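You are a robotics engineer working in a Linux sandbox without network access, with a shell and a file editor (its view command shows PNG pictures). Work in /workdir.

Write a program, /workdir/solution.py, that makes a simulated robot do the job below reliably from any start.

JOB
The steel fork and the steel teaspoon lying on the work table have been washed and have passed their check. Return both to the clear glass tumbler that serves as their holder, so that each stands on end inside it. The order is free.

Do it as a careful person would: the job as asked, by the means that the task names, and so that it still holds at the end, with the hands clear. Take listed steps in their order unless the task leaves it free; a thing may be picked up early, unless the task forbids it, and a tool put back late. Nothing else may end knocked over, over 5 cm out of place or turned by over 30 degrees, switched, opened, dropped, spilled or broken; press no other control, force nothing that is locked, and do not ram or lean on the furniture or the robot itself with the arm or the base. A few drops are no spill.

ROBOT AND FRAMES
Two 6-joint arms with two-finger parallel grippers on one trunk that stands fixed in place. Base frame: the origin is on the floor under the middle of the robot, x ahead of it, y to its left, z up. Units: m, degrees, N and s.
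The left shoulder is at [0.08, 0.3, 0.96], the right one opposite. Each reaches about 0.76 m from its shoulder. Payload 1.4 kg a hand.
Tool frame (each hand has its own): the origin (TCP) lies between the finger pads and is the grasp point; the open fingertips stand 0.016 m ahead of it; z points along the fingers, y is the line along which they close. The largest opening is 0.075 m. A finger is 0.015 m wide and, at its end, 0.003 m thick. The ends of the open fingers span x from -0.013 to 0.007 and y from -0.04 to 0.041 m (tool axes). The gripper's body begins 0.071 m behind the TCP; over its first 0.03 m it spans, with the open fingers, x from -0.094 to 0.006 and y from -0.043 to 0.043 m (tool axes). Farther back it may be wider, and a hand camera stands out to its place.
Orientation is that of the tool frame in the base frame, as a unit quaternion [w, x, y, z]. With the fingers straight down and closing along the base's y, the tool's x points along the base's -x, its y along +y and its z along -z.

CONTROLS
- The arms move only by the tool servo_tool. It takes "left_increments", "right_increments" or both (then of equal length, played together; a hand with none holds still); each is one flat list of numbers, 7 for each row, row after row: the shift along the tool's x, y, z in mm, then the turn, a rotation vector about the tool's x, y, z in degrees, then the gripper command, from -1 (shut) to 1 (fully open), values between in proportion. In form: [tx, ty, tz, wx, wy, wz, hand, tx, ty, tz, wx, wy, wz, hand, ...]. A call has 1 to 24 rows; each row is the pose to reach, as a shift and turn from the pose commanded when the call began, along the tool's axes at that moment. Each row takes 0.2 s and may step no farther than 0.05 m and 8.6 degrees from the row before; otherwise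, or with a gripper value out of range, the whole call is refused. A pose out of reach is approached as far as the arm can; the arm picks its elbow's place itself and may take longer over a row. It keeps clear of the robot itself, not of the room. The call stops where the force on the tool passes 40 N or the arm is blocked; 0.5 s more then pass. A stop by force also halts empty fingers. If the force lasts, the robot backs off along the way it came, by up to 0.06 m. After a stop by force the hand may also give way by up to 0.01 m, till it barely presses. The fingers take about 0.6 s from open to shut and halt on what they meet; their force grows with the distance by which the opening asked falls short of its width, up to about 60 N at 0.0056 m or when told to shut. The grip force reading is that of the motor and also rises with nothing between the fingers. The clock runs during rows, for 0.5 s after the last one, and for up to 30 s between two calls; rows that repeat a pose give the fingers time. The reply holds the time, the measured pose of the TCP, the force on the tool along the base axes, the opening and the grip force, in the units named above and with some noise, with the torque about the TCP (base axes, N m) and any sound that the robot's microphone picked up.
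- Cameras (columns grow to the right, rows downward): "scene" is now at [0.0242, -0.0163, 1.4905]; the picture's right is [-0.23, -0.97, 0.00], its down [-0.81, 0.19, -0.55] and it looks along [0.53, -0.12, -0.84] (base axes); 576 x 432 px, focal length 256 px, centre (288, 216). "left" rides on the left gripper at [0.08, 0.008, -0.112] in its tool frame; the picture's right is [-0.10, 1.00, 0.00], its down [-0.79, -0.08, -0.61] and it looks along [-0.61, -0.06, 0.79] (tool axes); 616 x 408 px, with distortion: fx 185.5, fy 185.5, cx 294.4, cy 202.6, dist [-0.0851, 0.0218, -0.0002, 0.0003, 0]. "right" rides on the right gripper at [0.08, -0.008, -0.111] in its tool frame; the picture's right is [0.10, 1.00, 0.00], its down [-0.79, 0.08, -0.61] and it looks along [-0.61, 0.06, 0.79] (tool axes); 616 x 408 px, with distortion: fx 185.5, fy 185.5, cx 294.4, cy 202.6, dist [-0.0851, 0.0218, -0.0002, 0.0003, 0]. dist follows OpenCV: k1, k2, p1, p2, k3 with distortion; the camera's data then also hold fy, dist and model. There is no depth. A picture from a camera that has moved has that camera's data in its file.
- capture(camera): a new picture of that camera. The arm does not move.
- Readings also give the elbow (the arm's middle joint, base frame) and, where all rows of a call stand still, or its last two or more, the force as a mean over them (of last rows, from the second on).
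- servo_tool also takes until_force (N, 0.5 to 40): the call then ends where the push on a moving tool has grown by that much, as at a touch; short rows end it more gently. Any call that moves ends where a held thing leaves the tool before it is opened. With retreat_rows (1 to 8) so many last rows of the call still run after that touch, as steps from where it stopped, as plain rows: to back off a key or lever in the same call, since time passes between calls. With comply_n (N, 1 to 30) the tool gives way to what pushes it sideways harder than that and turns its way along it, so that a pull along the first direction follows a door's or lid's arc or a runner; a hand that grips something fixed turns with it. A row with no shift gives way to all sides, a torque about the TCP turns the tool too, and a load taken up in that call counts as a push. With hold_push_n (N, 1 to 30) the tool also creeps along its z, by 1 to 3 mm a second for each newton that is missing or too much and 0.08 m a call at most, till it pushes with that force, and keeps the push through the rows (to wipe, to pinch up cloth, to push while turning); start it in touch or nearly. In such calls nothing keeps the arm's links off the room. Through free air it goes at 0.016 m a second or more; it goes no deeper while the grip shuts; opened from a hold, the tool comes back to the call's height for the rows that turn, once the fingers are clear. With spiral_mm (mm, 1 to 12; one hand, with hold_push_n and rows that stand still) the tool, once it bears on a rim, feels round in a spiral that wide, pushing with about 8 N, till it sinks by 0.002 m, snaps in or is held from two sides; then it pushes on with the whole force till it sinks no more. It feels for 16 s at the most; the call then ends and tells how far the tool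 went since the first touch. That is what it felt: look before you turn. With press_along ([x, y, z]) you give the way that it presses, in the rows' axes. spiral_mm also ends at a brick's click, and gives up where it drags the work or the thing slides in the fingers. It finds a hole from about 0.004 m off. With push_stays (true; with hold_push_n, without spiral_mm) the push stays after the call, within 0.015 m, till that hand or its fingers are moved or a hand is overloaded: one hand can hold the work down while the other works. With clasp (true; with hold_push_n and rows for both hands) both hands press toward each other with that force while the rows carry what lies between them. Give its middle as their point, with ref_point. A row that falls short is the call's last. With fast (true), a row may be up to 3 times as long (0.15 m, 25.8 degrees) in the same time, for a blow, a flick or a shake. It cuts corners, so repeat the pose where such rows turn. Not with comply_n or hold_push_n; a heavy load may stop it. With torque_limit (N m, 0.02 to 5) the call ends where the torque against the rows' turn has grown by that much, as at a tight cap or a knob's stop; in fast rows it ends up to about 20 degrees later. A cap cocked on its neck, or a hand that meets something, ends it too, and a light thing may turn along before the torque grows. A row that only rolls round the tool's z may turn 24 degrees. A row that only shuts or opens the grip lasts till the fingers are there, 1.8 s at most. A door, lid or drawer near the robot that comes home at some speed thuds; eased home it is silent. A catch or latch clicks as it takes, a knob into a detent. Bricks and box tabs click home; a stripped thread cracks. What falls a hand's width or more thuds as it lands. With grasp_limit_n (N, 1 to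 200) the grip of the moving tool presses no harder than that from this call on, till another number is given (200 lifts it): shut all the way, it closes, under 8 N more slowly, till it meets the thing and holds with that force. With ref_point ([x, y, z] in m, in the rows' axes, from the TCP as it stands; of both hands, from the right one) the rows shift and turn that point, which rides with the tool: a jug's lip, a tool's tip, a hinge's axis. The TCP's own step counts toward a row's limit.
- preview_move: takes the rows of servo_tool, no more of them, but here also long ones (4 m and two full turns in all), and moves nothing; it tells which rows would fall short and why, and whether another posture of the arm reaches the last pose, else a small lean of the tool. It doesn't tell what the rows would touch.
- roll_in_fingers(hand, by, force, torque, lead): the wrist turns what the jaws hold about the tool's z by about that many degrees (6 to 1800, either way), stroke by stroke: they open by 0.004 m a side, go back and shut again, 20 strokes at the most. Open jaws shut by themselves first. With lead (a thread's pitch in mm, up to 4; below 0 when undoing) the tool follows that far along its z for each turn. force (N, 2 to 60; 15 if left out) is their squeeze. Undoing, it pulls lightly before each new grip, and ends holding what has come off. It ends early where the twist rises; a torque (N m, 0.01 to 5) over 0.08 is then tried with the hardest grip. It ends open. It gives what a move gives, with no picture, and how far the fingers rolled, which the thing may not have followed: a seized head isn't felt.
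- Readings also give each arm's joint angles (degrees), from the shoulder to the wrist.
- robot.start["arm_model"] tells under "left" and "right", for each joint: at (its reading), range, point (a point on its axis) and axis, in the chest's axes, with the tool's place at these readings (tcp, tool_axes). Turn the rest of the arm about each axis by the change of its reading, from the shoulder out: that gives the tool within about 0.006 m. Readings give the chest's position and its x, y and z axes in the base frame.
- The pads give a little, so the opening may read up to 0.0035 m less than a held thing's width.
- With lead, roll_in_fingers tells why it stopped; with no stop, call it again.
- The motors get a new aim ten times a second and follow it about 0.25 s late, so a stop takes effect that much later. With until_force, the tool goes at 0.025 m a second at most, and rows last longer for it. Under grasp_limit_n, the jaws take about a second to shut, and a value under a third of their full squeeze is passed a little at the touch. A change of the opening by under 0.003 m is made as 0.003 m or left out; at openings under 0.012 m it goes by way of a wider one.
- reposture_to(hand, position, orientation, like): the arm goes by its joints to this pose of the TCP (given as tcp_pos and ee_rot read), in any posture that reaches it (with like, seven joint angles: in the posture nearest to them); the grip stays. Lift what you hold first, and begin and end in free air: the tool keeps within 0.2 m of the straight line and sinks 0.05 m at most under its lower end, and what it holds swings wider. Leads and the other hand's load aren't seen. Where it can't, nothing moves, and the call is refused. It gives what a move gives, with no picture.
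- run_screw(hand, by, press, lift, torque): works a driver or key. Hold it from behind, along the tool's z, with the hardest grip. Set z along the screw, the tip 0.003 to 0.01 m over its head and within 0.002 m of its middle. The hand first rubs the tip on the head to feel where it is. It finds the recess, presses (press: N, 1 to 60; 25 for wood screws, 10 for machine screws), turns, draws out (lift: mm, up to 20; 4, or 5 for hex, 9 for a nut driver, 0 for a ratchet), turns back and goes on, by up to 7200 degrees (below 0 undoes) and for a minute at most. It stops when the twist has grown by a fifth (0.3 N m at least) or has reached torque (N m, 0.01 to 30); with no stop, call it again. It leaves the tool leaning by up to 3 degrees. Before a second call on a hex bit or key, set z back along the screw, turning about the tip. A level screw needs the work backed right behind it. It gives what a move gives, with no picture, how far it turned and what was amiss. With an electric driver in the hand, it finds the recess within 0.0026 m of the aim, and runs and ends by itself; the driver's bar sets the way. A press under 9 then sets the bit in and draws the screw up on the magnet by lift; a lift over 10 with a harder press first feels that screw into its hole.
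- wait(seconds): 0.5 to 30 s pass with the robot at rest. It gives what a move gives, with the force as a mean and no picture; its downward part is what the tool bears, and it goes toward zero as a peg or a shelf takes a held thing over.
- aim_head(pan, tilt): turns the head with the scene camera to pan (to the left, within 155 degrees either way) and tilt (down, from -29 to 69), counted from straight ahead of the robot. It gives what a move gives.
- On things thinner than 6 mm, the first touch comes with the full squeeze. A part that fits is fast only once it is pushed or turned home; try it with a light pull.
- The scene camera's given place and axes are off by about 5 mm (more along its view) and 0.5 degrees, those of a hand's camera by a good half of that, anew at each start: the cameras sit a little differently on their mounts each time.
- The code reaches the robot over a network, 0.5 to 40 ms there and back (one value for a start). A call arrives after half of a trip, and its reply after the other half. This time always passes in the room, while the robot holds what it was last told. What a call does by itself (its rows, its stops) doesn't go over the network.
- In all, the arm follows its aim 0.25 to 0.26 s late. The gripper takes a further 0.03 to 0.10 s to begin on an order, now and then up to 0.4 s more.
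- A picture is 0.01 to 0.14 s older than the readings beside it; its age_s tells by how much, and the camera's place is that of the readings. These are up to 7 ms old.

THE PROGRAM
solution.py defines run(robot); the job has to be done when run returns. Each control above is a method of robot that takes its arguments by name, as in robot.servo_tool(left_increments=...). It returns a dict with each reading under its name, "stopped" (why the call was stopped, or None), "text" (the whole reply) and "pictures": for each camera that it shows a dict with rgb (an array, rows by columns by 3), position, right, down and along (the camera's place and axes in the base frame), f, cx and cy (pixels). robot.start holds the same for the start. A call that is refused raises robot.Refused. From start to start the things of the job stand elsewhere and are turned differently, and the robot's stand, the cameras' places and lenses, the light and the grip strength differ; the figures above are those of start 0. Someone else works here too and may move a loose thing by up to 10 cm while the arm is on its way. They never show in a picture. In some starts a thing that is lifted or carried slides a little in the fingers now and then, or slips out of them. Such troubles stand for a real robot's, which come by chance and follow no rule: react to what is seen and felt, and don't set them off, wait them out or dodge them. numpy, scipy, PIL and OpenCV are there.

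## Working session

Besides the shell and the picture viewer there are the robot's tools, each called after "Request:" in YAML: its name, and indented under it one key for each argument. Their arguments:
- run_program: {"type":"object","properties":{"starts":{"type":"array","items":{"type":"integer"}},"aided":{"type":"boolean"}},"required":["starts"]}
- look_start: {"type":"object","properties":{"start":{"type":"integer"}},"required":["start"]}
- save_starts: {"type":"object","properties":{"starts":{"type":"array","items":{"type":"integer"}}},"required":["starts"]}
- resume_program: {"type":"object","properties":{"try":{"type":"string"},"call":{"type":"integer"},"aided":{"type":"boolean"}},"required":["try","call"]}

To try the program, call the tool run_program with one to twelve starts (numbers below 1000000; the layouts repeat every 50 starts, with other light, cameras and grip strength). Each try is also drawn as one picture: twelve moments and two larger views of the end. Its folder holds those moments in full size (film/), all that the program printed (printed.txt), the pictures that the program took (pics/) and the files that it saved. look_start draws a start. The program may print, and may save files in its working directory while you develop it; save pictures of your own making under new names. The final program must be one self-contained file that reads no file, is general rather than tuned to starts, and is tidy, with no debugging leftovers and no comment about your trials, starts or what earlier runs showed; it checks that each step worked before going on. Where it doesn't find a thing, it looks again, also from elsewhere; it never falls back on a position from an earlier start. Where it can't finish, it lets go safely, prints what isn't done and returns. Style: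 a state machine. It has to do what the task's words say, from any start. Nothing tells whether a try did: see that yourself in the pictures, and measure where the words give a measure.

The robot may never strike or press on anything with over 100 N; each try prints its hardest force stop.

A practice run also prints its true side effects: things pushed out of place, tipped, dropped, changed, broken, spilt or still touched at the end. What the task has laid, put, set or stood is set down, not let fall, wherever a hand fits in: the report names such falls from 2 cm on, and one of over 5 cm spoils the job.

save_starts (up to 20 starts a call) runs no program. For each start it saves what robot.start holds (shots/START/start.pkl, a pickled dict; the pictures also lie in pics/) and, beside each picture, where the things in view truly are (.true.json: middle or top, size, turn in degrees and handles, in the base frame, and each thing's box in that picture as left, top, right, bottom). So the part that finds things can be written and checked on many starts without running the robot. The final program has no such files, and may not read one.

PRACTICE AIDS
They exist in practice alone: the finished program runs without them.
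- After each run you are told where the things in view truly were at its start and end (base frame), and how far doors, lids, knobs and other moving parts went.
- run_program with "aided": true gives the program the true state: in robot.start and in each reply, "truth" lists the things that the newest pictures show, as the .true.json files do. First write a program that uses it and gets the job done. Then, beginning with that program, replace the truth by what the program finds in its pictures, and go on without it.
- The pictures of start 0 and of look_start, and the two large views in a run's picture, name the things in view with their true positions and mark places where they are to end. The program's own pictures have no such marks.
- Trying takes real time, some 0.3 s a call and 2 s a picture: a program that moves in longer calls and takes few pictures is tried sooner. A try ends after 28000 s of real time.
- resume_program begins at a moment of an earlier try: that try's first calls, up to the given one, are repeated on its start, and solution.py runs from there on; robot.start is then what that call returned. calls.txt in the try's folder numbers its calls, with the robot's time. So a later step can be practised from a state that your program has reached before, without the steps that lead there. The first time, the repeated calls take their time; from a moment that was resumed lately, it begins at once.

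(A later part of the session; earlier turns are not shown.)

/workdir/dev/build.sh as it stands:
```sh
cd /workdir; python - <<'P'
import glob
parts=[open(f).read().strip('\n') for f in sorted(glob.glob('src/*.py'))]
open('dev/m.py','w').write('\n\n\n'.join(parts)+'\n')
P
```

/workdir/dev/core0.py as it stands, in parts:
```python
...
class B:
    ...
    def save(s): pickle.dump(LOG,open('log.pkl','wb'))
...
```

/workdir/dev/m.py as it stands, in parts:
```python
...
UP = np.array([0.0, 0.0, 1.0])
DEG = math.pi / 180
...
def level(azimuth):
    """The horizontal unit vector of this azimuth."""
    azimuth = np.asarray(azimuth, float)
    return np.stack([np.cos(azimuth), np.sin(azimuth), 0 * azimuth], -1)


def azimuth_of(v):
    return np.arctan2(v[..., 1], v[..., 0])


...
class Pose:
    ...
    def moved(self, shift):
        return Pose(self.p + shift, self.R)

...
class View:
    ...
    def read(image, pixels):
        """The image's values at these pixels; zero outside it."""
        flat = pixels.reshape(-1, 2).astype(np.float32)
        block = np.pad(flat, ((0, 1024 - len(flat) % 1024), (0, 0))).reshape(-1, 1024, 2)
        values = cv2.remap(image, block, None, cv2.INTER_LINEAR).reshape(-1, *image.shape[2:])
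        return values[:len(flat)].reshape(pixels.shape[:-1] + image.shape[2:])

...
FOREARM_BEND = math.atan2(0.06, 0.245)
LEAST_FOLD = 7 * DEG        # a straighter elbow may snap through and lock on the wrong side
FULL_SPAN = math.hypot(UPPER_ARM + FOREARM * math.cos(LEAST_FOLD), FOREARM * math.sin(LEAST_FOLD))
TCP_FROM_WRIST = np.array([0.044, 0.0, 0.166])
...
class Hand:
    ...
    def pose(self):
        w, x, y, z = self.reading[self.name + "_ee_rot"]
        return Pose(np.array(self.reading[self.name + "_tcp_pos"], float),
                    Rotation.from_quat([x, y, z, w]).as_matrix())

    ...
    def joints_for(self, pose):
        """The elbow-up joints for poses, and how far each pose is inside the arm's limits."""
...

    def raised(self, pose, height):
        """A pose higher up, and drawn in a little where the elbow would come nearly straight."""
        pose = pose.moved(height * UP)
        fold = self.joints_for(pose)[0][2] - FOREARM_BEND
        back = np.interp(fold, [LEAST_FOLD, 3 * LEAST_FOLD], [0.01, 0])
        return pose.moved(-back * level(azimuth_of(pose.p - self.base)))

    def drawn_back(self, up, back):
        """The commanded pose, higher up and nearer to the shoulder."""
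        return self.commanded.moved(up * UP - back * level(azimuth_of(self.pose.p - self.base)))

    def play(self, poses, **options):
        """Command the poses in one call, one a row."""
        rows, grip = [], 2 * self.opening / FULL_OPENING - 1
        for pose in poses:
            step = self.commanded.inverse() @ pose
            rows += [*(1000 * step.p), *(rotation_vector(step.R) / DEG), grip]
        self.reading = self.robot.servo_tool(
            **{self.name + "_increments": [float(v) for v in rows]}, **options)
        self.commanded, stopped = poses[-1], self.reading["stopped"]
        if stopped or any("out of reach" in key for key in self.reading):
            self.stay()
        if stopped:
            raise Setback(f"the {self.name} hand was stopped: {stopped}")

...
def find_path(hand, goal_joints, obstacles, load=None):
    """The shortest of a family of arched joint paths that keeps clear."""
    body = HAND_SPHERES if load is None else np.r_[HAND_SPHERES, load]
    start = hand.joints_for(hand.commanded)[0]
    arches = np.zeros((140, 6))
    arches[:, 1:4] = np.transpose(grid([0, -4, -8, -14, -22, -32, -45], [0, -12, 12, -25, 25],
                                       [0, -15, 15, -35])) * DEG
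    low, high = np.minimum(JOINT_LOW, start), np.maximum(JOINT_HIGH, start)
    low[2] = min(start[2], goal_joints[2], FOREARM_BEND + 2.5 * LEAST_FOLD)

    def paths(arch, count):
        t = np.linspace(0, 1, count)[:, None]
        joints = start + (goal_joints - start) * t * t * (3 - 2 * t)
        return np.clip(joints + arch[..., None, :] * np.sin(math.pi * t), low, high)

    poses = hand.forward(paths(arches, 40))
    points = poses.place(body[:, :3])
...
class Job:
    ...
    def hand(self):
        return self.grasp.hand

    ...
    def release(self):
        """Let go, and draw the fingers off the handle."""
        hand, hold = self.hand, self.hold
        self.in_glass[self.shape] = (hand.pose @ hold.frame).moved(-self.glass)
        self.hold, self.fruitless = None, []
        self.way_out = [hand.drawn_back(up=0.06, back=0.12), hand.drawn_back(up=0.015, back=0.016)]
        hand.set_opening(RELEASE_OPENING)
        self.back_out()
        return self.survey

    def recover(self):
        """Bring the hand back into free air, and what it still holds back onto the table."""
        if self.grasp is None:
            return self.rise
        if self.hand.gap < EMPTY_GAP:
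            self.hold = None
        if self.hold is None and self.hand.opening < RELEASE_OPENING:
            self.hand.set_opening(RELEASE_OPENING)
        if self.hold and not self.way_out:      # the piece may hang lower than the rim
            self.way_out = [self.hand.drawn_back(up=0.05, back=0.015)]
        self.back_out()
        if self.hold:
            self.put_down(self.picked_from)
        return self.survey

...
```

Request:
run_program:
  starts: [436,437,438,439,440,441,442,443,444,445,446,447]

```text
start 436: the program ran to its end; ended at 265 s after 174 calls; force stops 60, the hardest at 40 N; side effects: teaspoon is still touched; picture: runs/054_start436/film.png
truly, at the start (base frame, m): fork middle [0.535, 0.141, 0.911], turned 45.0 degrees; tumbler top [0.783, -0.016, 0.912], turned -98.0 degrees; teaspoon middle [0.588, -0.132, 0.907], turned -31.0 degrees; utensil drawer middle [0.606, -0.5, 0.768], slid to 0.0 (shut 0.0, open 0.34); cutlery drawer middle [0.606, 0.077, 0.768], slid to 0.0 (shut 0.0, open 0.34)
truly, at the end (base frame, m): fork middle [0.535, 0.141, 0.911], turned 45.0 degrees; tumbler top [0.783, -0.016, 0.912], turned -98.0 degrees; teaspoon middle [0.543, -0.184, 0.923], turned -156.0 degrees; tumbler middle [0.783, -0.016, 0.946], turned -98.0 degrees; cutlery drawer middle [0.606, 0.077, 0.768], slid to 0.0 (shut 0.0, open 0.34); wire clamp lever middle [0.841, -0.363, 0.982], turned to -0.0 degrees (shut 0.0, open 155.0); wire clamp bow middle [0.842, -0.367, 1.021], slid to 0.0015 (shut 0.0, open 0.009); utensil drawer middle [0.606, -0.5, 0.768], slid to 0.0 (shut 0.0, open 0.34); heap of mustard middle [0.795, -0.456, 0.927]; little mustard dish middle [0.795, -0.457, 0.918], turned -91.0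 degrees; clip-top mustard jar middle [0.85, -0.399, 0.957], turned -76.0 degrees; wooden jar lid middle [0.85, -0.4, 1.021], turned to -0.0 degrees (shut 0.0, open 125.0); burlap cloth middle [0.864, -0.421, 0.901], its own corners [[0.667, -0.314, 0.901], [0.817, -0.641, 0.901], [1.062, -0.528, 0.901], [0.915, -0.2, 0.901]], 100% lying open; frankfurter sausage middle [0.85, -0.503, 0.927]; hot dog bun middle [0.856, -0.51, 0.931]
truly, parts that move: utensil drawer slides from 0 (shut) to 340 (open) mm: 0 at the start, 0 to 0 on the way, 0 at the end; cutlery drawer slides from 0 (shut) to 340 (open) mm: 0 at the start, 0 to 0 on the way, 0 at the end; wire clamp lever turns from 0 (shut) to 155 (open) degrees: -0 at the start, -0 to -0 on the way, -0 at the end; wooden jar lid turns from 0 (shut) to 125 (open) degrees: -0 at the start, -0 to -0 on the way, -0 at the end; wire clamp bow slides from 0 (shut) to 9 (open) mm: 1.5 at the start, 1.5 to 1.5 on the way, 1.5 at the end; wire clamp loop turns from 0 (shut) to 235 (open) degrees: -0.3 at the start, -0.3 to -0.3 on the way, -0.3 at the end
 commanded pose is now the measured one
Setback in step 'recover': the right hand was stopped: stopped in row 7 (right hand): the force on the tool passed its limit at 40 N (the readings are from after the stop); the commanded pose is now the measured one
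Setback in step 'recover': the right hand was stopped: stopped in row 7 (right hand): the force on the tool passed its limit at 40 N (the readings are from after the stop); the commanded pose is now the measured one
Setback in step 'recover': the right hand was stopped: stopped in row 6 (right hand): the force on the tool passed its limit at 40 N (the readings are from after the stop); the commanded pose is now the measured one
Setback in step 'recover': the right hand was stopped: stopped in row 6 (right hand): the force on the tool passed its limit at 40 N (the readings are from after the stop); the commanded pose is now the measured one
Setback in step 'recover': the right hand was stopped: stopped in row 7 (right hand): the force on the tool passed its limit at 40 N (the readings are from after the stop); the commanded pose is now the measured one
Setback in step 'recover': the right hand was stopped: stopped in row 6 (right hand): the force on the tool passed its limit at 40 N (the readings are from after the stop); the commanded pose is now the measured one
Setback in step 'recover': the right hand was stopped: stopped in row 9 (right hand): the force on the tool passed its limit at 40 N (the readings are from after the stop); the commanded pose is now the measured one
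Setback in step 'recover': the right hand was stopped: stopped in row 6 (right hand): the force on the tool passed its limit at 40 N (the readings are from after the stop); the commanded pose is now the measured one
Setback in step 'recover': the right hand was stopped: stopped in row 7 (right hand): the force on the tool passed its limit at 40 N (the readings are from after the stop); the commanded pose is now the measured one
Setback in step 'recover': the right hand was stopped: stopped in row 6 (right hand): the force on the tool passed its limit at 40 N (the readings are from after the stop); the commanded pose is now the measured one
Setback in step 'give_up': the right hand was stopped: stopped in row 8 (right hand): the force on the tool passed its limit at 40 N (the readings are from after the stop); the commanded pose is now the measured one
Not done: the teaspoon is not in the glass.
Not done: the fork is not in the glass.

start 437: the program ran to its end; ended at 266 s after 142 calls; force stops 0; side effects: none; picture: runs/054_start437/film.png
truly, at the start (base frame, m): fork middle [0.472, 0.105, 0.911], turned -147.0 degrees; tumbler top [0.704, 0.077, 0.912], turned -132.0 degrees; teaspoon middle [0.506, -0.157, 0.907], turned -127.0 degrees; cutlery drawer middle [0.556, 0.077, 0.768], slid to 0.0 (shut 0.0, open 0.34); utensil drawer middle [0.556, -0.5, 0.768], slid to 0.0 (shut 0.0, open 0.34); tumbler middle [0.704, 0.077, 0.946], turned -132.0 degrees
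truly, at the end (base frame, m): fork middle [0.726, 0.06, 0.99], turned 150.0 degrees; tumbler top [0.699, 0.076, 0.912], turned -134.0 degrees; teaspoon middle [0.725, 0.078, 0.973], turned -119.0 degrees; utensil drawer middle [0.556, -0.5, 0.768], slid to 0.0 (shut 0.0, open 0.34)
truly, parts that move: cutlery drawer slides from 0 (shut) to 340 (open) mm: 0 at the start, 0 to 0 on the way, 0 at the end; utensil drawer slides from 0 (shut) to 340 (open) mm: 0 at the start, 0 to 0 on the way, 0 at the end; wire clamp lever turns from 0 (shut) to 155 (open) degrees: -0 at the start, -0 to -0 on the way, -0 at the end; wooden jar lid turns from 0 (shut) to 125 (open) degrees: -0 at the start, -0 to -0 on the way, -0 at the end
Setback in step 'sight': the left hand was stopped: stopped in row 6 (left hand): the held thing left the tool; the commanded pose is now the measured one
Setback in step 'pinch': the left hand was stopped: stopped in row 8 (left hand): the held thing left the tool; the commanded pose is now the measured one
The teaspoon stands in the glass.
The fork stands in the glass.

start 438: the program ran to its end; ended at 118 s after 66 calls; force stops 0; side effects: none; picture: runs/054_start438/film.png
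truly, at the start (base frame, m): fork middle [0.387, 0.127, 0.911], turned -155.0 degrees; tumbler top [0.643, 0.026, 0.912], turned 174.0 degrees; teaspoon middle [0.492, -0.23, 0.907], turned -147.0 degrees; utensil drawer middle [0.506, -0.55, 0.768], slid to 0.0 (shut 0.0, open 0.34); cutlery drawer middle [0.506, 0.027, 0.768], slid to 0.0 (shut 0.0, open 0.34); tumbler middle [0.643, 0.026, 0.946], turned 174.0 degrees
truly, at the end (base frame, m): fork middle [0.672, 0.015, 0.991], turned 161.0 degrees; tumbler top [0.643, 0.026, 0.912], turned 174.0 degrees; teaspoon middle [0.671, 0.03, 0.976], turned -111.0 degrees; utensil drawer middle [0.506, -0.55, 0.768], slid to 0.0 (shut 0.0, open 0.34)
truly, parts that move: utensil drawer slides from 0 (shut) to 340 (open) mm: 0 at the start, 0 to 0 on the way, 0 at the end; cutlery drawer slides from 0 (shut) to 340 (open) mm: 0 at the start, 0 to 0 on the way, 0 at the end; wire clamp lever turns from 0 (shut) to 155 (open) degrees: -0 at the start, -0 to -0 on the way, -0 at the end; wire clamp bow slides from 0 (shut) to 9 (open) mm: 1.5 at the start, 1.5 to 1.5 on the way, 1.5 at the end; wooden jar lid turns from 0 (shut) to 125 (open) degrees: -0 at the start, -0 to -0 on the way, -0 at the end; wire clamp loop turns from 0 (shut) to 235 (open) degrees: -0.3 at the start, -0.3 to -0.3 on the way, -0.3 at the end
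The teaspoon stands in the glass.
The fork stands in the glass.

start 439: the program ran to its end; ended at 160 s after 89 calls; force stops 0; side effects: none; picture: runs/054_start439/film.png
truly, at the start (base frame, m): fork middle [0.392, 0.235, 0.911], turned -4.0 degrees; tumbler top [0.616, 0.095, 0.912], turned -21.0 degrees; teaspoon middle [0.475, -0.201, 0.907], turned 161.0 degrees; cutlery drawer middle [0.506, 0.127, 0.768], slid to 0.0 (shut 0.0, open 0.34); utensil drawer middle [0.506, -0.45, 0.768], slid to 0.0 (shut 0.0, open 0.34); tumbler middle [0.616, 0.095, 0.946], turned -21.0 degrees
truly, at the end (base frame, m): fork middle [0.645, 0.083, 0.99], turned 158.0 degrees; teaspoon middle [0.645, 0.091, 0.976], turned -130.0 degrees; utensil drawer middle [0.506, -0.45, 0.768], slid to 0.0 (shut 0.0, open 0.34)
truly, parts that move: cutlery drawer slides from 0 (shut) to 340 (open) mm: 0 at the start, 0 to 0 on the way, 0 at the end; utensil drawer slides from 0 (shut) to 340 (open) mm: 0 at the start, 0 to 0 on the way, 0 at the end; wire clamp lever turns from 0 (shut) to 155 (open) degrees: -0 at the start, -0 to -0 on the way, -0 at the end; wire clamp bow slides from 0 (shut) to 9 (open) mm: 1.5 at the start, 1.5 to 1.5 on the way, 1.5 at the end; wooden jar lid turns from 0 (shut) to 125 (open) degrees: -0 at the start, -0 to -0 on the way, -0 at the end
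The teaspoon stands in the glass.
The fork stands in the glass.

start 440: the program ran to its end; ended at 395 s after 183 calls; force stops 0; side effects: none; picture: runs/054_start440/film.png
truly, at the start (base frame, m): fork middle [0.441, 0.306, 0.911], turned 3.0 degrees; tumbler top [0.646, 0.183, 0.912], turned -47.0 degrees; teaspoon middle [0.629, 0.044, 0.907], turned -79.0 degrees; utensil drawer middle [0.556, -0.4, 0.768], slid to 0.0 (shut 0.0, open 0.34)
truly, at the end (base frame, m): fork middle [0.677, 0.18, 0.99], turned 175.0 degrees; teaspoon middle [0.686, -0.007, 0.907], turned -87.0 degrees; utensil drawer middle [0.556, -0.4, 0.768], slid to 0.0 (shut 0.0, open 0.34)
truly, parts that move: utensil drawer slides from 0 (shut) to 340 (open) mm: 0 at the start, 0 to 0 on the way, 0 at the end; cutlery drawer slides from 0 (shut) to 340 (open) mm: 0 at the start, 0 to 0 on the way, 0 at the end; wire clamp lever turns from 0 (shut) to 155 (open) degrees: -0 at the start, -0 to -0 on the way, -0 at the end; wooden jar lid turns from 0 (shut) to 125 (open) degrees: -0 at the start, -0 to -0 on the way, -0 at the end; wire clamp bow slides from 0 (shut) to 9 (open) mm: 1.5 at the start, 1.5 to 1.5 on the way, 1.5 at the end
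Setback in step 'pinch': the teaspoon is not in the fingers
Setback in step 'pinch': the teaspoon is not in the fingers
Setback in step 'pinch': the teaspoon is not in the fingers
Setback in step 'pinch': the teaspoon is not in the fingers
Setback in step 'pinch': the teaspoon is not in the fingers
Setback in step 'pinch': the teaspoon is not in the fingers
Setback in step 'plan': no hand can get at the teaspoon
Setback in step 'plan': no hand can get at the teaspoon
Setback in step 'plan': no hand can get at the teaspoon
Not done: the teaspoon is not in the glass.
The fork stands in the glass.

start 441: the program ran to its end; ended at 263 s after 138 calls; force stops 0; side effects: none; picture: runs/054_start441/film.png
truly, at the start (base frame, m): fork middle [0.444, 0.152, 0.911], turned 119.0 degrees; tumbler top [0.76, 0.021, 0.912], turned 76.0 degrees; teaspoon middle [0.436, -0.135, 0.907], turned 42.0 degrees; cutlery drawer middle [0.556, 0.077, 0.768], slid to 0.0 (shut 0.0, open 0.34); utensil drawer middle [0.556, -0.5, 0.768], slid to 0.0 (shut 0.0, open 0.34)
truly, at the end (base frame, m): fork middle [0.78, 0.022, 0.992], turned 160.0 degrees; tumbler top [0.753, 0.031, 0.912], turned 84.0 degrees; teaspoon middle [0.781, 0.023, 0.975], turned 119.0 degrees; utensil drawer middle [0.556, -0.5, 0.768], slid to 0.0 (shut 0.0, open 0.34)
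truly, parts that move: cutlery drawer slides from 0 (shut) to 340 (open) mm: 0 at the start, 0 to 0 on the way, 0 at the end; utensil drawer slides from 0 (shut) to 340 (open) mm: 0 at the start, 0 to 0 on the way, 0 at the end; wire clamp lever turns from 0 (shut) to 155 (open) degrees: -0 at the start, -0 to -0 on the way, -0 at the end; wooden jar lid turns from 0 (shut) to 125 (open) degrees: -0 at the start, -0 to -0 on the way, -0 at the end; wire clamp loop turns from 0 (shut) to 235 (open) degrees: -0.3 at the start, -0.3 to -0.3 on the way, -0.3 at the end; wire clamp bow slides from 0 (shut) to 9 (open) mm: 1.5 at the start, 1.5 to 1.5 on the way, 1.5 at the end
Setback in step 'approach': the teaspoon is not where it was seen
Setback in step 'pinch': the left hand was stopped: stopped in row 6 (left hand): the held thing left the tool; the commanded pose is now the measured one
Setback in step 'sight': the left hand was stopped: stopped in row 6 (left hand): the held thing left the tool; the commanded pose is now the measured one
The teaspoon stands in the glass.
The fork stands in the glass.

start 442: the program ran to its end; ended at 218 s after 115 calls; force stops 0; side effects: none; picture: runs/054_start442/film.png
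truly, at the start (base frame, m): fork middle [0.443, 0.058, 0.911], turned 118.0 degrees; tumbler top [0.754, -0.004, 0.912], turned -50.0 degrees; teaspoon middle [0.476, -0.101, 0.907], turned -8.0 degrees; utensil drawer middle [0.506, -0.55, 0.768], slid to 0.0 (shut 0.0, open 0.34); cutlery drawer middle [0.506, 0.027, 0.768], slid to 0.0 (shut 0.0, open 0.34)
truly, at the end (base frame, m): fork middle [0.782, -0.017, 0.99], turned 156.0 degrees; tumbler top [0.754, -0.004, 0.912], turned -50.0 degrees; teaspoon middle [0.783, -0.009, 0.976], turned -141.0 degrees; utensil drawer middle [0.506, -0.55, 0.768], slid to 0.0 (shut 0.0, open 0.34)
truly, parts that move: utensil drawer slides from 0 (shut) to 340 (open) mm: 0 at the start, 0 to 0 on the way, 0 at the end; cutlery drawer slides from 0 (shut) to 340 (open) mm: 0 at the start, 0 to 0 on the way, 0 at the end; wire clamp bow slides from 0 (shut) to 9 (open) mm: 1.5 at the start, 1.5 to 1.5 on the way, 1.5 at the end; wire clamp lever turns from 0 (shut) to 155 (open) degrees: -0 at the start, -0 to -0 on the way, -0 at the end; wooden jar lid turns from 0 (shut) to 125 (open) degrees: -0 at the start, -0 to -0 on the way, -0 at the end; wire clamp loop turns from 0 (shut) to 235 (open) degrees: -0.3 at the start, -0.3 to -0.3 on the way, -0.3 at the end
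Setback in step 'sight': the right hand was stopped: stopped in row 8 (right hand): the held thing left the tool; the commanded pose is now the measured one
The teaspoon stands in the glass.
The fork stands in the glass.

start 443: the program ran to its end; ended at 188 s after 98 calls; force stops 0; side effects: none; picture: runs/054_start443/film.png
truly, at the start (base frame, m): fork middle [0.528, 0.266, 0.911], turned 49.0 degrees; tumbler top [0.683, -0.057, 0.912], turned 101.0 degrees; teaspoon middle [0.501, -0.237, 0.907], turned -63.0 degrees; utensil drawer middle [0.556, -0.5, 0.768], slid to 0.0 (shut 0.0, open 0.34); cutlery drawer middle [0.556, 0.077, 0.768], slid to 0.0 (shut 0.0, open 0.34); tumbler middle [0.683, -0.057, 0.946], turned 101.0 degrees
truly, at the end (base frame, m): fork middle [0.711, -0.071, 0.99], turned 152.0 degrees; tumbler top [0.683, -0.057, 0.912], turned 101.0 degrees; teaspoon middle [0.711, -0.065, 0.975], turned -144.0 degrees; utensil drawer middle [0.556, -0.5, 0.768], slid to 0.0 (shut 0.0, open 0.34)
truly, parts that move: utensil drawer slides from 0 (shut) to 340 (open) mm: 0 at the start, 0 to 0 on the way, 0 at the end; cutlery drawer slides from 0 (shut) to 340 (open) mm: 0 at the start, 0 to 0 on the way, 0 at the end; wooden jar lid turns from 0 (shut) to 125 (open) degrees: -0 at the start, -0 to -0 on the way, -0 at the end; wire clamp lever turns from 0 (shut) to 155 (open) degrees: -0 at the start, -0 to -0 on the way, -0 at the end
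The teaspoon stands in the glass.
The fork stands in the glass.

start 444: the program ran to its end; ended at 186 s after 98 calls; force stops 0; side effects: none; picture: runs/054_start444/film.png
truly, at the start (base frame, m): fork middle [0.451, 0.158, 0.911], turned 117.0 degrees; tumbler top [0.743, -0.021, 0.912], turned -80.0 degrees; teaspoon middle [0.519, -0.178, 0.907], turned 29.0 degrees; cutlery drawer middle [0.556, -0.023, 0.768], slid to 0.0 (shut 0.0, open 0.34)
truly, at the end (base frame, m): fork middle [0.771, -0.035, 0.99], turned 154.0 degrees; tumbler top [0.743, -0.021, 0.912], turned -80.0 degrees; teaspoon middle [0.771, -0.029, 0.975], turned -146.0 degrees; utensil drawer middle [0.556, -0.6, 0.768], slid to 0.0 (shut 0.0, open 0.34)
truly, parts that move: cutlery drawer slides from 0 (shut) to 340 (open) mm: 0 at the start, 0 to 0 on the way, 0 at the end; utensil drawer slides from 0 (shut) to 340 (open) mm: 0 at the start, 0 to 0 on the way, 0 at the end; wire clamp lever turns from 0 (shut) to 155 (open) degrees: -0 at the start, -0 to -0 on the way, -0 at the end; wooden jar lid turns from 0 (shut) to 125 (open) degrees: -0 at the start, -0 to -0 on the way, -0 at the end; wire clamp loop turns from 0 (shut) to 235 (open) degrees: -0.3 at the start, -0.3 to -0.3 on the way, -0.3 at the end; wire clamp bow slides from 0 (shut) to 9 (open) mm: 1.5 at the start, 1.5 to 1.5 on the way, 1.5 at the end
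The teaspoon stands in the glass.
The fork stands in the glass.

start 445: the program ran to its end; ended at 136 s after 72 calls; force stops 0; side effects: none; picture: runs/054_start445/film.png
truly, at the start (base frame, m): fork middle [0.491, 0.109, 0.911], turned 59.0 degrees; tumbler top [0.7, -0.023, 0.912], turned 20.0 degrees; teaspoon middle [0.347, -0.111, 0.907], turned -162.0 degrees; cutlery drawer middle [0.506, 0.127, 0.768], slid to 0.0 (shut 0.0, open 0.34); utensil drawer middle [0.506, -0.45, 0.768], slid to 0.0 (shut 0.0, open 0.34)
truly, at the end (base frame, m): fork middle [0.727, -0.039, 0.99], turned 150.0 degrees; tumbler top [0.7, -0.023, 0.912], turned 20.0 degrees; teaspoon middle [0.728, -0.032, 0.975], turned -147.0 degrees; utensil drawer middle [0.506, -0.45, 0.768], slid to 0.0 (shut 0.0, open 0.34)
truly, parts that move: cutlery drawer slides from 0 (shut) to 340 (open) mm: 0 at the start, 0 to 0 on the way, 0 at the end; utensil drawer slides from 0 (shut) to 340 (open) mm: 0 at the start, 0 to 0 on the way, 0 at the end; wire clamp lever turns from 0 (shut) to 155 (open) degrees: -0 at the start, -0 to -0 on the way, -0 at the end; wire clamp bow slides from 0 (shut) to 9 (open) mm: 1.5 at the start, 1.5 to 1.5 on the way, 1.5 at the end; wire clamp loop turns from 0 (shut) to 235 (open) degrees: -0.3 at the start, -0.3 to -0.3 on the way, -0.3 at the end; wooden jar lid turns from 0 (shut) to 125 (open) degrees: -0 at the start, -0 to -0 on the way, -0 at the end
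The teaspoon stands in the glass.
The fork stands in the glass.

start 446: the program ran to its end; ended at 167 s after 91 calls; force stops 0; side effects: none; picture: runs/054_start446/film.png
truly, at the start (base frame, m): fork middle [0.426, 0.204, 0.911], turned 151.0 degrees; tumbler top [0.696, -0.045, 0.912], turned -13.0 degrees; teaspoon middle [0.542, -0.152, 0.907], turned -150.0 degrees; cutlery drawer middle [0.556, 0.077, 0.768], slid to 0.0 (shut 0.0, open 0.34); utensil drawer middle [0.556, -0.5, 0.768], slid to 0.0 (shut 0.0, open 0.34); tumbler middle [0.696, -0.045, 0.946], turned -13.0 degrees
truly, at the end (base frame, m): fork middle [0.724, -0.057, 0.99], turned 157.0 degrees; tumbler top [0.696, -0.045, 0.912], turned -13.0 degrees; teaspoon middle [0.724, -0.048, 0.976], turned -133.0 degrees; utensil drawer middle [0.556, -0.5, 0.768], slid to 0.0 (shut 0.0, open 0.34)
truly, parts that move: cutlery drawer slides from 0 (shut) to 340 (open) mm: 0 at the start, 0 to 0 on the way, 0 at the end; utensil drawer slides from 0 (shut) to 340 (open) mm: 0 at the start, 0 to 0 on the way, 0 at the end; wire clamp lever turns from 0 (shut) to 155 (open) degrees: -0 at the start, -0 to -0 on the way, -0 at the end; wooden jar lid turns from 0 (shut) to 125 (open) degrees: -0 at the start, -0 to -0 on the way, -0 at the end; wire clamp loop turns from 0 (shut) to 235 (open) degrees: -0.3 at the start, -0.3 to -0.3 on the way, -0.3 at the end; wire clamp bow slides from 0 (shut) to 9 (open) mm: 1.5 at the start, 1.5 to 1.5 on the way, 1.5 at the end
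The teaspoon stands in the glass.
The fork stands in the glass.

start 447: the program ran to its end; ended at 284 s after 153 calls; force stops 0; side effects: none; picture: runs/054_start447/film.png
truly, at the start (base frame, m): fork middle [0.486, 0.065, 0.911], turned -159.0 degrees; tumbler top [0.719, 0.055, 0.912], turned -174.0 degrees; teaspoon middle [0.593, -0.069, 0.907], turned -165.0 degrees; cutlery drawer middle [0.506, 0.127, 0.768], slid to 0.0 (shut 0.0, open 0.34); utensil drawer middle [0.506, -0.45, 0.768], slid to 0.0 (shut 0.0, open 0.34)
truly, at the end (base frame, m): fork middle [0.744, 0.036, 0.991], turned 150.0 degrees; tumbler top [0.719, 0.055, 0.912], turned -174.0 degrees; teaspoon middle [0.748, 0.052, 0.975], turned 123.0 degrees; utensil drawer middle [0.506, -0.45, 0.768], slid to 0.0 (shut 0.0, open 0.34)
truly, parts that move: cutlery drawer slides from 0 (shut) to 340 (open) mm: 0 at the start, 0 to 0 on the way, 0 at the end; utensil drawer slides from 0 (shut) to 340 (open) mm: 0 at the start, 0 to 0 on the way, 0 at the end; wire clamp lever turns from 0 (shut) to 155 (open) degrees: -0 at the start, -0 to -0 on the way, -0 at the end; wire clamp bow slides from 0 (shut) to 9 (open) mm: 1.5 at the start, 1.5 to 1.5 on the way, 1.5 at the end; wooden jar lid turns from 0 (shut) to 125 (open) degrees: -0 at the start, -0 to -0 on the way, -0 at the end; wire clamp loop turns from 0 (shut) to 235 (open) degrees: -0.3 at the start, -0.3 to -0.3 on the way, -0.3 at the end
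Setback in step 'lay': the right hand was stopped: stopped in row 8 (right hand): the held thing left the tool; the commanded pose is now the measured one
Setback in step 'sight': the left hand was stopped: stopped in row 9 (left hand): the held thing left the tool; the commanded pose is now the measured one
Setback in step 'lay': the left hand was stopped: stopped in row 15 (left hand): the held thing left the tool; the commanded pose is now the measured one
The teaspoon stands in the glass.
The fork stands in the glass.
```

```bash
cd /workdir; cut -c1-130 runs/054_start436/printed.txt | head -6; awk '{printf "%s:%s ", $1, substr($4,1,3)}' runs/054_start436/calls.txt | cut -c1-700; echo; awk '{printf "%s:%s ", $1, substr($4,1,3)}' runs/054_start440/calls.txt | cut -c1-900; echo; ls runs/054_start440/pics | grep png | tr '\n' ' '; cat dev/mk.sh; cat dev/spy2.py | cut -c1-200 | head -32
```

```text
Setback in step 'sight': the teaspoon cannot be stood in the glass from this grasp
Setback in step 'recover': the right hand was stopped: stopped in row 8 (right hand): the force on the tool passed its limit at 40
Setback in step 'recover': the right hand was stopped: stopped in row 7 (right hand): the force on the tool passed its limit at 40
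Setback in step 'recover': the right hand was stopped: stopped in row 9 (right hand): the force on the tool passed its limit at 40
Setback in step 'recover': the right hand was stopped: stopped in row 7 (right hand): the force on the tool passed its limit at 40
Setback in step 'recover': the right hand was stopped: stopped in row 10 (right hand): the force on the tool passed its limit at 4
1:ser 2:ser 3:ser 4:ser 5:aim 6:cap 7:ser 8:cap 9:ser 10:ser 11:cap 12:ser 13:ser 14:cap 15:ser 16:ser 17:ser 18:ser 19:ser 20:cap 21:ser 22:ser 23:ser 24:ser 25:ser 26:ser 27:ser 28:ser 29:aim 30:cap 31:ser 32:ser 33:cap 34:ser 35:ser 36:ser 37:ser 38:ser 39:cap 40:ser 41:ser 42:ser 43:cap 44:cap 45:ser 46:cap 47:cap 48:ser 49:cap 50:cap 51:ser 52:rep 53:ser 54:rep 55:ser 56:rep 57:ser 58:rep 59:ser 60:rep 61:ser 62:rep 63:ser 64:rep 65:ser 66:rep 67:ser 68:rep 69:ser 70:rep 71:ser 72:rep 73:ser 74:rep 75:ser 76:rep 77:ser 78:rep 79:ser 80:ser 81:rep 82:ser 83:rep 84:ser 85:rep 86:ser 87:rep 88:ser 89:rep 90:ser 91:rep 92:ser 93:rep 94:ser 95:rep 96:ser 97:rep 98:ser 99:rep 100:ser 101:rep 

1:ser 2:ser 3:ser 4:ser 5:aim 6:cap 7:ser 8:ser 9:cap 10:ser 11:cap 12:ser 13:cap 14:ser 15:cap 16:ser 17:ser 18:ser 19:ser 20:ser 21:ser 22:ser 23:ser 24:ser 25:ser 26:ser 27:ser 28:ser 29:ser 30:ser 31:aim 32:cap 33:ser 34:ser 35:cap 36:ser 37:ser 38:ser 39:ser 40:ser 41:ser 42:ser 43:ser 44:ser 45:ser 46:ser 47:ser 48:ser 49:ser 50:ser 51:ser 52:aim 53:cap 54:ser 55:ser 56:cap 57:ser 58:ser 59:ser 60:ser 61:ser 62:ser 63:ser 64:ser 65:ser 66:ser 67:ser 68:ser 69:aim 70:cap 71:ser 72:ser 73:cap 74:ser 75:ser 76:ser 77:ser 78:ser 79:ser 80:ser 81:ser 82:ser 83:ser 84:ser 85:ser 86:ser 87:ser 88:aim 89:cap 90:ser 91:ser 92:cap 93:ser 94:ser 95:ser 96:ser 97:ser 98:ser 99:ser 100:ser 101:ser 102:ser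 103:ser 104:ser 105:ser 106:aim 107:cap 108:ser 109:ser 110:cap 111:ser 112:ser 113:ser 114:ser 115:ser 116:ser 117:ser 118:ser 119:ser 120:ser 121:ser 122:ser 123:aim 124:cap 125:aim 126:cap 

000_left.png 000_right.png 000_scene.png 008_scene.png 012_left.png 015_left.png 018_left.png 021_left.png 042_scene.png 046_left.png 068_scene.png 072_left.png 089_scene.png 093_left.png 111_scene.png 115_left.png 132_scene.png 136_left.png 151_scene.png 153_scene.png 155_scene.png 157_scene.png 159_left.png 166_left.png 181_scene.png 183_left.png 191_left.png 196_left.png 199_scene.png 214_scene.png cd /workdir; sh dev/build.sh; cat dev/m.py dev/spy2.py > solution.py; python -c "import ast;ast.parse(open('solution.py').read())"
import pickle, time
np.set_printoptions(precision=3,suppress=True,linewidth=200)
TR=None
def tr(*a): print(*a,file=TR,flush=True)
def mm(v): return (np.asarray(v)*1000).round().astype(int)
class Spy:
    def __init__(s,robot):
        s.r=robot; s.start=robot.start; s.Refused=robot.Refused; s.log=[('start',{},robot.start)]; s.truth={}; s.note(robot.start); s.f=open('calls_log.txt','w'); s.n=0; s.t=0
    def note(s,r):
        s.t=r.get('time',getattr(s,'t',0))
        for t in r.get('truth',[]):
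            if 'centre' in t: s.truth[t['name']]=t
            elif t['name']=='tumbler': s.truth['floor']=t
    def __getattr__(s,k):
        def f(**kw):
            r=getattr(s.r,k)(**kw); s.note(r); s.n+=1; s.log.append((k,kw,r))
            h='left' if 'left_increments' in kw else 'right'
            if k=='servo_tool': print(s.n,h,len(kw[h+'_increments'])//7,r['time'],r[h+'_tcp_pos'],r[h+'_wrist_force'],r[h+'_width'],r[h+'_finger_force'],r['stopped'],[(a,b) for a,b in r.items() if 're
            else: print(s.n,k,kw,file=s.f,flush=True)
            if k=='servo_tool' and (r['stopped'] or 'heard' in r or any('reach' in a for a in r)): tr('   !!',s.n,r['stopped'],r.get('heard'),[b for a,b in r.items() if 'reach' in a])
            return r
        return f
def _wrap(owner,name,show):
    old=getattr(owner,name) if owner else globals()[name]
    def new(*a,**k):
        t=time.time(); r=old(*a,**k); show(r,a,time.time()-t); return r
    new.__name__=name
    if owner: setattr(owner,name,new)
    else: globals()[name]=new
def run(robot):
    global TR; TR=open('trace.txt','w'); R=Spy(robot); T=R.truth; cur=['']
    def tg(): return np.r_[T['floor']['top'][:2],RIM_Z] if 'floor' in T else np.zeros(3)
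```

View /workdir/runs/054_start436/film.png

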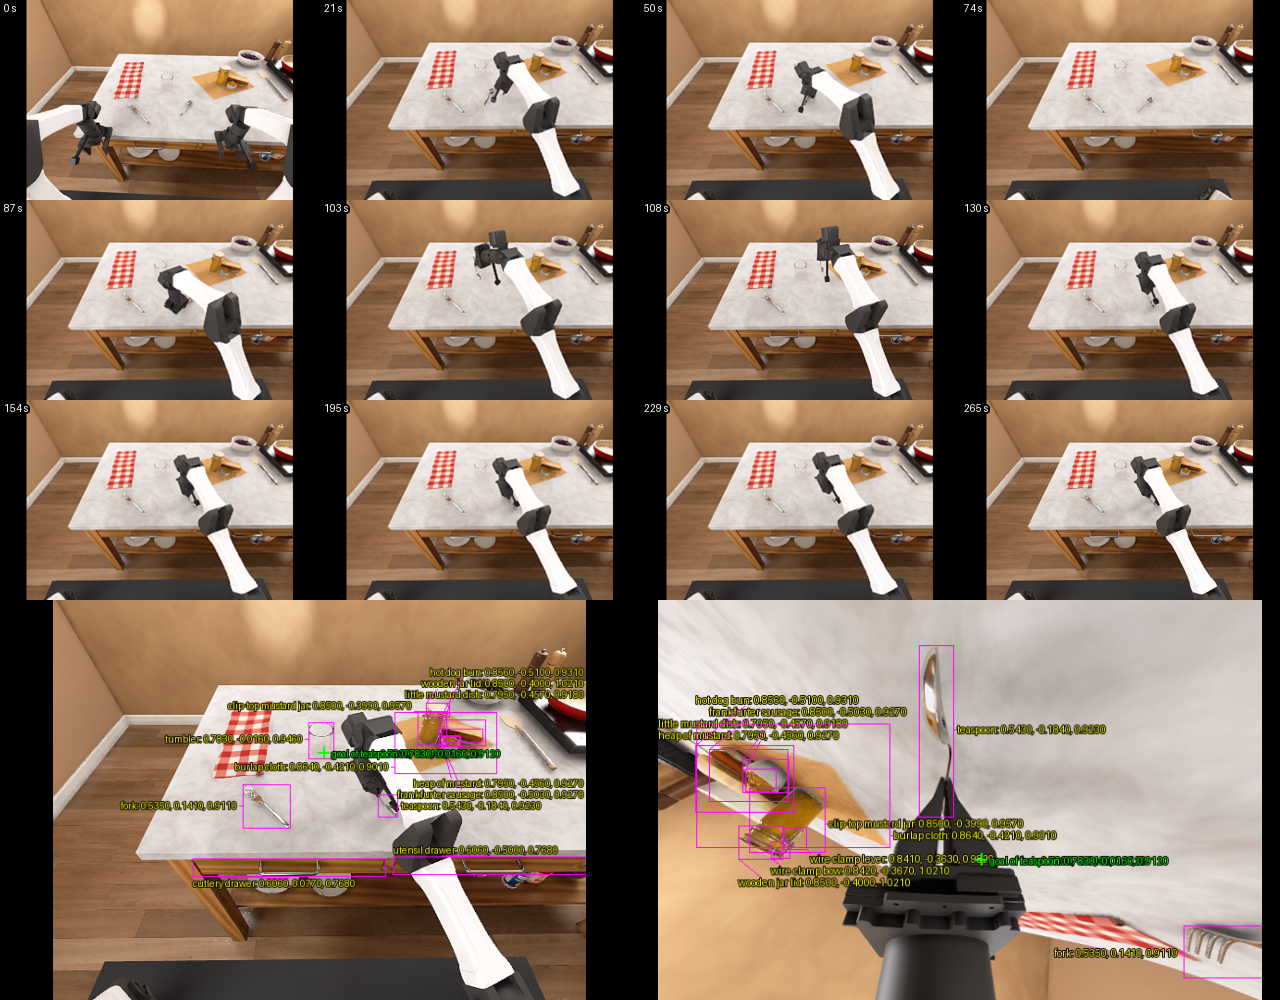

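```bash
cd /workdir; sed -n 40,58p runs/054_start436/calls.txt | tr '\n' ';'; cat > solution.py <<'E'
def run(robot):
    s = robot.start
    print({k: v for k, v in s.items() if k.startswith("right") and "joints allow" not in k}, s["stopped"])
E
python - <<'E'
from PIL import Image
import glob
fs=sorted(glob.glob('/workdir/runs/054_start436/pics/*_right.png'))[-3:]; print(fs)
W=Image.new('RGB',(1386,306))
for i,f in enumerate(fs): W.paste(Image.open(f).convert('RGB').resize((462,306)),(462*i,0))
W.save('/workdir/dev/v2.png')
E
```

```text
40 96.3 s servo_tool;41 97.9 s servo_tool;42 103.3 s servo_tool;43 103.3 s capture;44 103.5 s capture;45 105.0 s servo_tool;46 105.1 s capture;47 105.2 s capture;48 107.9 s servo_tool;49 108.0 s capture;50 108.2 s capture;51 110.3 s servo_tool;52 111.1 s reposture_to;53 113.0 s servo_tool;54 113.8 s reposture_to;55 115.9 s servo_tool;56 116.7 s reposture_to;57 118.5 s servo_tool;58 119.3 s reposture_to;['/workdir/runs/054_start436/pics/057_right.png', '/workdir/runs/054_start436/pics/060_right.png', '/workdir/runs/054_start436/pics/063_right.png']
```

Request:
resume_program:
  try: "054_start436"
  call: 48

```text
start 436: the program ran to its end; ended at 108 s after 0 calls; force stops 0; side effects: teaspoon is still touched; picture: runs/055_start436/film.png
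truly, at the start (base frame, m): fork middle [0.535, 0.141, 0.911], turned 45.0 degrees; tumbler top [0.783, -0.016, 0.912], turned -98.0 degrees; teaspoon middle [0.588, -0.132, 0.907], turned -31.0 degrees; utensil drawer middle [0.606, -0.5, 0.768], slid to 0.0 (shut 0.0, open 0.34); cutlery drawer middle [0.606, 0.077, 0.768], slid to 0.0 (shut 0.0, open 0.34)
truly, at the end (base frame, m): fork middle [0.535, 0.141, 0.911], turned 45.0 degrees; tumbler top [0.783, -0.016, 0.912], turned -98.0 degrees; teaspoon middle [0.696, -0.129, 1.068], turned -147.0 degrees; tumbler middle [0.783, -0.016, 0.946], turned -98.0 degrees; wire clamp bow middle [0.842, -0.367, 1.021], slid to 0.0015 (shut 0.0, open 0.009); wire clamp loop middle [0.842, -0.368, 1.005], turned to -0.3 degrees (shut 0.0, open 235.0); wire clamp lever middle [0.841, -0.363, 0.982], turned to -0.0 degrees (shut 0.0, open 155.0); wooden jar lid middle [0.85, -0.4, 1.021], turned to -0.0 degrees (shut 0.0, open 125.0); clip-top mustard jar middle [0.85, -0.399, 0.957], turned -76.0 degrees; heap of mustard middle [0.795, -0.456, 0.927]; little mustard dish middle [0.795, -0.457, 0.918], turned -91.0 degrees; burlap cloth middle [0.864, -0.421, 0.901], its own corners [[0.667, -0.314, 0.901], [0.817, -0.641, 0.901], [1.062, -0.528, 0.901], [0.915, -0.2, 0.901]], 100% lying open; cutlery drawer middle [0.606, 0.077, 0.768], slid to 0.0 (shut 0.0, open 0.34); frankfurter sausage middle [0.85, -0.503, 0.927]; hot dog bun middle [0.856, -0.51, 0.931]
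truly, parts that move: utensil drawer slides from 0 (shut) to 340 (open) mm: 0 at the start, 0 to 0 on the way, 0 at the end; cutlery drawer slides from 0 (shut) to 340 (open) mm: 0 at the start, 0 to 0 on the way, 0 at the end; wire clamp lever turns from 0 (shut) to 155 (open) degrees: -0 at the start, -0 to -0 on the way, -0 at the end; wooden jar lid turns from 0 (shut) to 125 (open) degrees: -0 at the start, -0 to -0 on the way, -0 at the end; wire clamp bow slides from 0 (shut) to 9 (open) mm: 1.5 at the start, 1.5 to 1.5 on the way, 1.5 at the end; wire clamp loop turns from 0 (shut) to 235 (open) degrees: -0.3 at the start, -0.3 to -0.3 on the way, -0.3 at the end
{'right_tcp_pos': [0.6912, -0.1243, 1.1231], 'right_ee_rot': [0.585, -0.016, 0.811, 0.011], 'right_wrist_force': [-12.7, -4.6, -6.8], 'right_ft_torque': [0.05, -0.1, 0.07], 'right_width': 0.0019, 'right_finger_force': 33.4, 'right_joint angles': [19.2, 48.5, 0.0, 30.3, 30.4, 106.1, 5.5], 'right_elbow': [0.2652, -0.2279, 1.135]} None
```

Request:
resume_program:
  try: "054_start436"
  call: 51

```text
start 436: the program ran to its end; ended at 110 s after 0 calls; force stops 1, the hardest at 40 N; side effects: teaspoon is still touched; picture: runs/056_start436/film.png
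truly, at the start (base frame, m): fork middle [0.535, 0.141, 0.911], turned 45.0 degrees; tumbler top [0.783, -0.016, 0.912], turned -98.0 degrees; teaspoon middle [0.588, -0.132, 0.907], turned -31.0 degrees; utensil drawer middle [0.606, -0.5, 0.768], slid to 0.0 (shut 0.0, open 0.34); cutlery drawer middle [0.606, 0.077, 0.768], slid to 0.0 (shut 0.0, open 0.34)
truly, at the end (base frame, m): fork middle [0.535, 0.141, 0.911], turned 45.0 degrees; tumbler top [0.783, -0.016, 0.912], turned -98.0 degrees; teaspoon middle [0.686, -0.133, 1.037], turned -149.0 degrees; tumbler middle [0.783, -0.016, 0.946], turned -98.0 degrees; wire clamp bow middle [0.842, -0.367, 1.021], slid to 0.0015 (shut 0.0, open 0.009); wire clamp loop middle [0.842, -0.368, 1.005], turned to -0.3 degrees (shut 0.0, open 235.0); wire clamp lever middle [0.841, -0.363, 0.982], turned to -0.0 degrees (shut 0.0, open 155.0); wooden jar lid middle [0.85, -0.4, 1.021], turned to -0.0 degrees (shut 0.0, open 125.0); clip-top mustard jar middle [0.85, -0.399, 0.957], turned -76.0 degrees; cutlery drawer middle [0.606, 0.077, 0.768], slid to 0.0 (shut 0.0, open 0.34); heap of mustard middle [0.795, -0.456, 0.927]; little mustard dish middle [0.795, -0.457, 0.918], turned -91.0 degrees; burlap cloth middle [0.864, -0.421, 0.901], its own corners [[0.667, -0.314, 0.901], [0.817, -0.641, 0.901], [1.062, -0.528, 0.901], [0.915, -0.2, 0.901]], 100% lying open; frankfurter sausage middle [0.85, -0.503, 0.927]; hot dog bun middle [0.856, -0.51, 0.931]
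truly, parts that move: utensil drawer slides from 0 (shut) to 340 (open) mm: 0 at the start, 0 to 0 on the way, 0 at the end; cutlery drawer slides from 0 (shut) to 340 (open) mm: 0 at the start, 0 to 0 on the way, 0 at the end; wooden jar lid turns from 0 (shut) to 125 (open) degrees: -0 at the start, -0 to -0 on the way, -0 at the end; wire clamp bow slides from 0 (shut) to 9 (open) mm: 1.5 at the start, 1.5 to 1.5 on the way, 1.5 at the end; wire clamp loop turns from 0 (shut) to 235 (open) degrees: -0.3 at the start, -0.3 to -0.3 on the way, -0.3 at the end; wire clamp lever turns from 0 (shut) to 155 (open) degrees: -0 at the start, -0 to -0 on the way, -0 at the end
{'right_tcp_pos': [0.6893, -0.1244, 1.0945], 'right_ee_rot': [0.55, -0.025, 0.835, 0.0], 'right_wrist_force': [9.5, 3.1, 2.9], 'right_ft_torque': [0.01, 0.18, 0.03], 'right_width': 0.0019, 'right_finger_force': 33.4, 'right_joint angles': [19.3, 52.1, 0.0, 26.1, 36.1, 106.1, 5.4], 'right_elbow': [0.2752, -0.2249, 1.122]} stopped in row 8 (right hand): the force on the tool passed its limit at 40 N (the readings are from after the stop); the commanded pose is now the measured one
```

Request:
resume_program:
  try: "054_start436"
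  call: 57

```text
start 436: the program ran to its end; ended at 119 s after 0 calls; force stops 4, the hardest at 40 N; side effects: teaspoon is still touched; picture: runs/057_start436/film.png
truly, at the start (base frame, m): fork middle [0.535, 0.141, 0.911], turned 45.0 degrees; tumbler top [0.783, -0.016, 0.912], turned -98.0 degrees; teaspoon middle [0.588, -0.132, 0.907], turned -31.0 degrees; utensil drawer middle [0.606, -0.5, 0.768], slid to 0.0 (shut 0.0, open 0.34); cutlery drawer middle [0.606, 0.077, 0.768], slid to 0.0 (shut 0.0, open 0.34)
truly, at the end (base frame, m): fork middle [0.535, 0.141, 0.911], turned 45.0 degrees; tumbler top [0.783, -0.016, 0.912], turned -98.0 degrees; teaspoon middle [0.637, -0.15, 0.979], turned -154.0 degrees; tumbler middle [0.783, -0.016, 0.946], turned -98.0 degrees; wire clamp lever middle [0.841, -0.363, 0.982], turned to -0.0 degrees (shut 0.0, open 155.0); wire clamp bow middle [0.842, -0.367, 1.021], slid to 0.0015 (shut 0.0, open 0.009); cutlery drawer middle [0.606, 0.077, 0.768], slid to 0.0 (shut 0.0, open 0.34); wooden jar lid middle [0.85, -0.4, 1.021], turned to -0.0 degrees (shut 0.0, open 125.0); clip-top mustard jar middle [0.85, -0.399, 0.957], turned -76.0 degrees; heap of mustard middle [0.795, -0.456, 0.927]; little mustard dish middle [0.795, -0.457, 0.918], turned -91.0 degrees; burlap cloth middle [0.864, -0.421, 0.901], its own corners [[0.667, -0.314, 0.901], [0.817, -0.641, 0.901], [1.062, -0.528, 0.901], [0.915, -0.2, 0.901]], 100% lying open; frankfurter sausage middle [0.85, -0.503, 0.927]; utensil drawer middle [0.606, -0.5, 0.768], slid to 0.0 (shut 0.0, open 0.34); hot dog bun middle [0.856, -0.51, 0.931]
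truly, parts that move: utensil drawer slides from 0 (shut) to 340 (open) mm: 0 at the start, 0 to 0 on the way, 0 at the end; cutlery drawer slides from 0 (shut) to 340 (open) mm: 0 at the start, 0 to 0 on the way, 0 at the end; wooden jar lid turns from 0 (shut) to 125 (open) degrees: -0 at the start, -0 to -0 on the way, -0 at the end; wire clamp lever turns from 0 (shut) to 155 (open) degrees: -0 at the start, -0 to -0 on the way, -0 at the end; wire clamp bow slides from 0 (shut) to 9 (open) mm: 1.5 at the start, 1.5 to 1.5 on the way, 1.5 at the end
{'right_tcp_pos': [0.6501, -0.1348, 1.0248], 'right_ee_rot': [0.423, -0.055, 0.904, -0.035], 'right_wrist_force': [12.0, 3.9, 3.5], 'right_ft_torque': [0.02, 0.14, 0.03], 'right_width': 0.0019, 'right_finger_force': 33.4, 'right_joint angles': [19.5, 53.5, 0.0, 27.6, 50.6, 105.9, 5.4], 'right_elbow': [0.2792, -0.2219, 1.117]} stopped in row 7 (right hand): the force on the tool passed its limit at 40 N (the readings are from after the stop); the commanded pose is now the measured one
```

```bash
cd /workdir; cp dev/final_050.py solution.py
```

```text
(no output)
```

View /workdir/dev/v2.png

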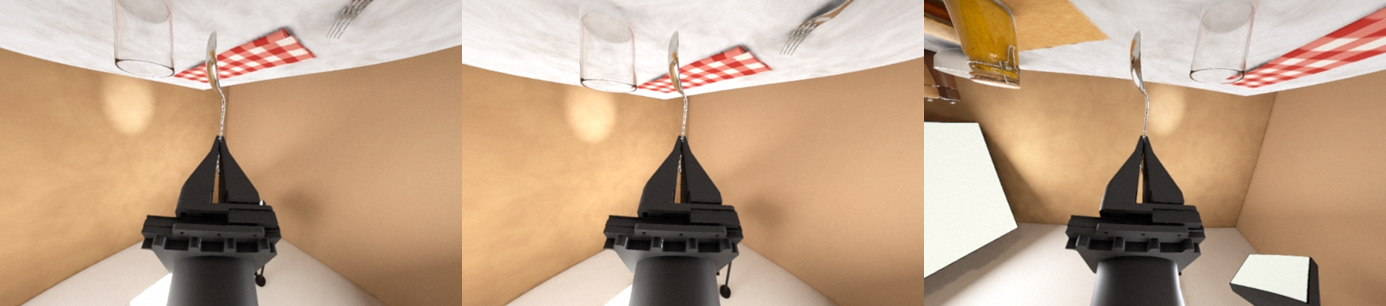

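```bash
cd /workdir; cp -r src dev/src_050; python - <<'E'
p='src/30_arm.py'; s=open(p).read()
a=s.index("    def raised(self, pose, height):"); b=s.index("    def play(self")
s=s[:a]+'''    def raised(self, pose, up, back=0.0):
        """A pose higher up and nearer to the shoulder: near enough to keep the elbow well bent."""
        outward = level(azimuth_of(pose.p - self.base))
        shifts = up * UP - (back + np.arange(0, 0.08, 0.001))[:, None] * outward
        bent = self.joints_for(pose.moved(shifts))[0][:, 2] > FOREARM_BEND + EASY_FOLD
        return pose.moved(shifts[np.argmax(bent)])

'''+s[b:]
s=s.replace("FULL_SPAN =","EASY_FOLD = 18 * DEG        # nearer to straight, friction in the joints reads as a great force\nFULL_SPAN =",1)
open(p,'w').write(s)
p='src/40_plan.py'; s=open(p).read()
s=s.replace("FOREARM_BEND + 2.5 * LEAST_FOLD","FOREARM_BEND + EASY_FOLD")
open(p,'w').write(s)
p='src/50_job.py'; s=open(p).read()
s=s.replace('''        self.way_out = [hand.drawn_back(up=0.06, back=0.12), hand.drawn_back(up=0.015, back=0.016)]
''','''        self.way_out = [hand.raised(hand.commanded, up=0.06, back=0.12),
                        hand.raised(hand.commanded, up=0.015, back=0.016)]
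''')
s=s.replace("[self.hand.drawn_back(up=0.05, back=0.015)]","[self.hand.raised(self.hand.commanded, up=0.05, back=0.015)]")
open(p,'w').write(s)
E
sh dev/mk.sh; grep -n "drawn_back\|raised(" dev/m.py; awk 'length>100' dev/m.py
```

```text
577:    def raised(self, pose, up, back=0.0):
1082:        hover = self.hand.raised(tool, HOVER)
1228:        self.travel_to(self.hand, self.hand.raised(expected @ self.grasp.tool, HOVER))
1241:            self.way_out = [hand.raised(goal, HOVER)]
1320:        self.way_out = [hand.raised(hand.commanded, up=0.06, back=0.12),
1321:                        hand.raised(hand.commanded, up=0.015, back=0.016)]
1335:            self.way_out = [self.hand.raised(self.hand.commanded, up=0.05, back=0.015)]
```

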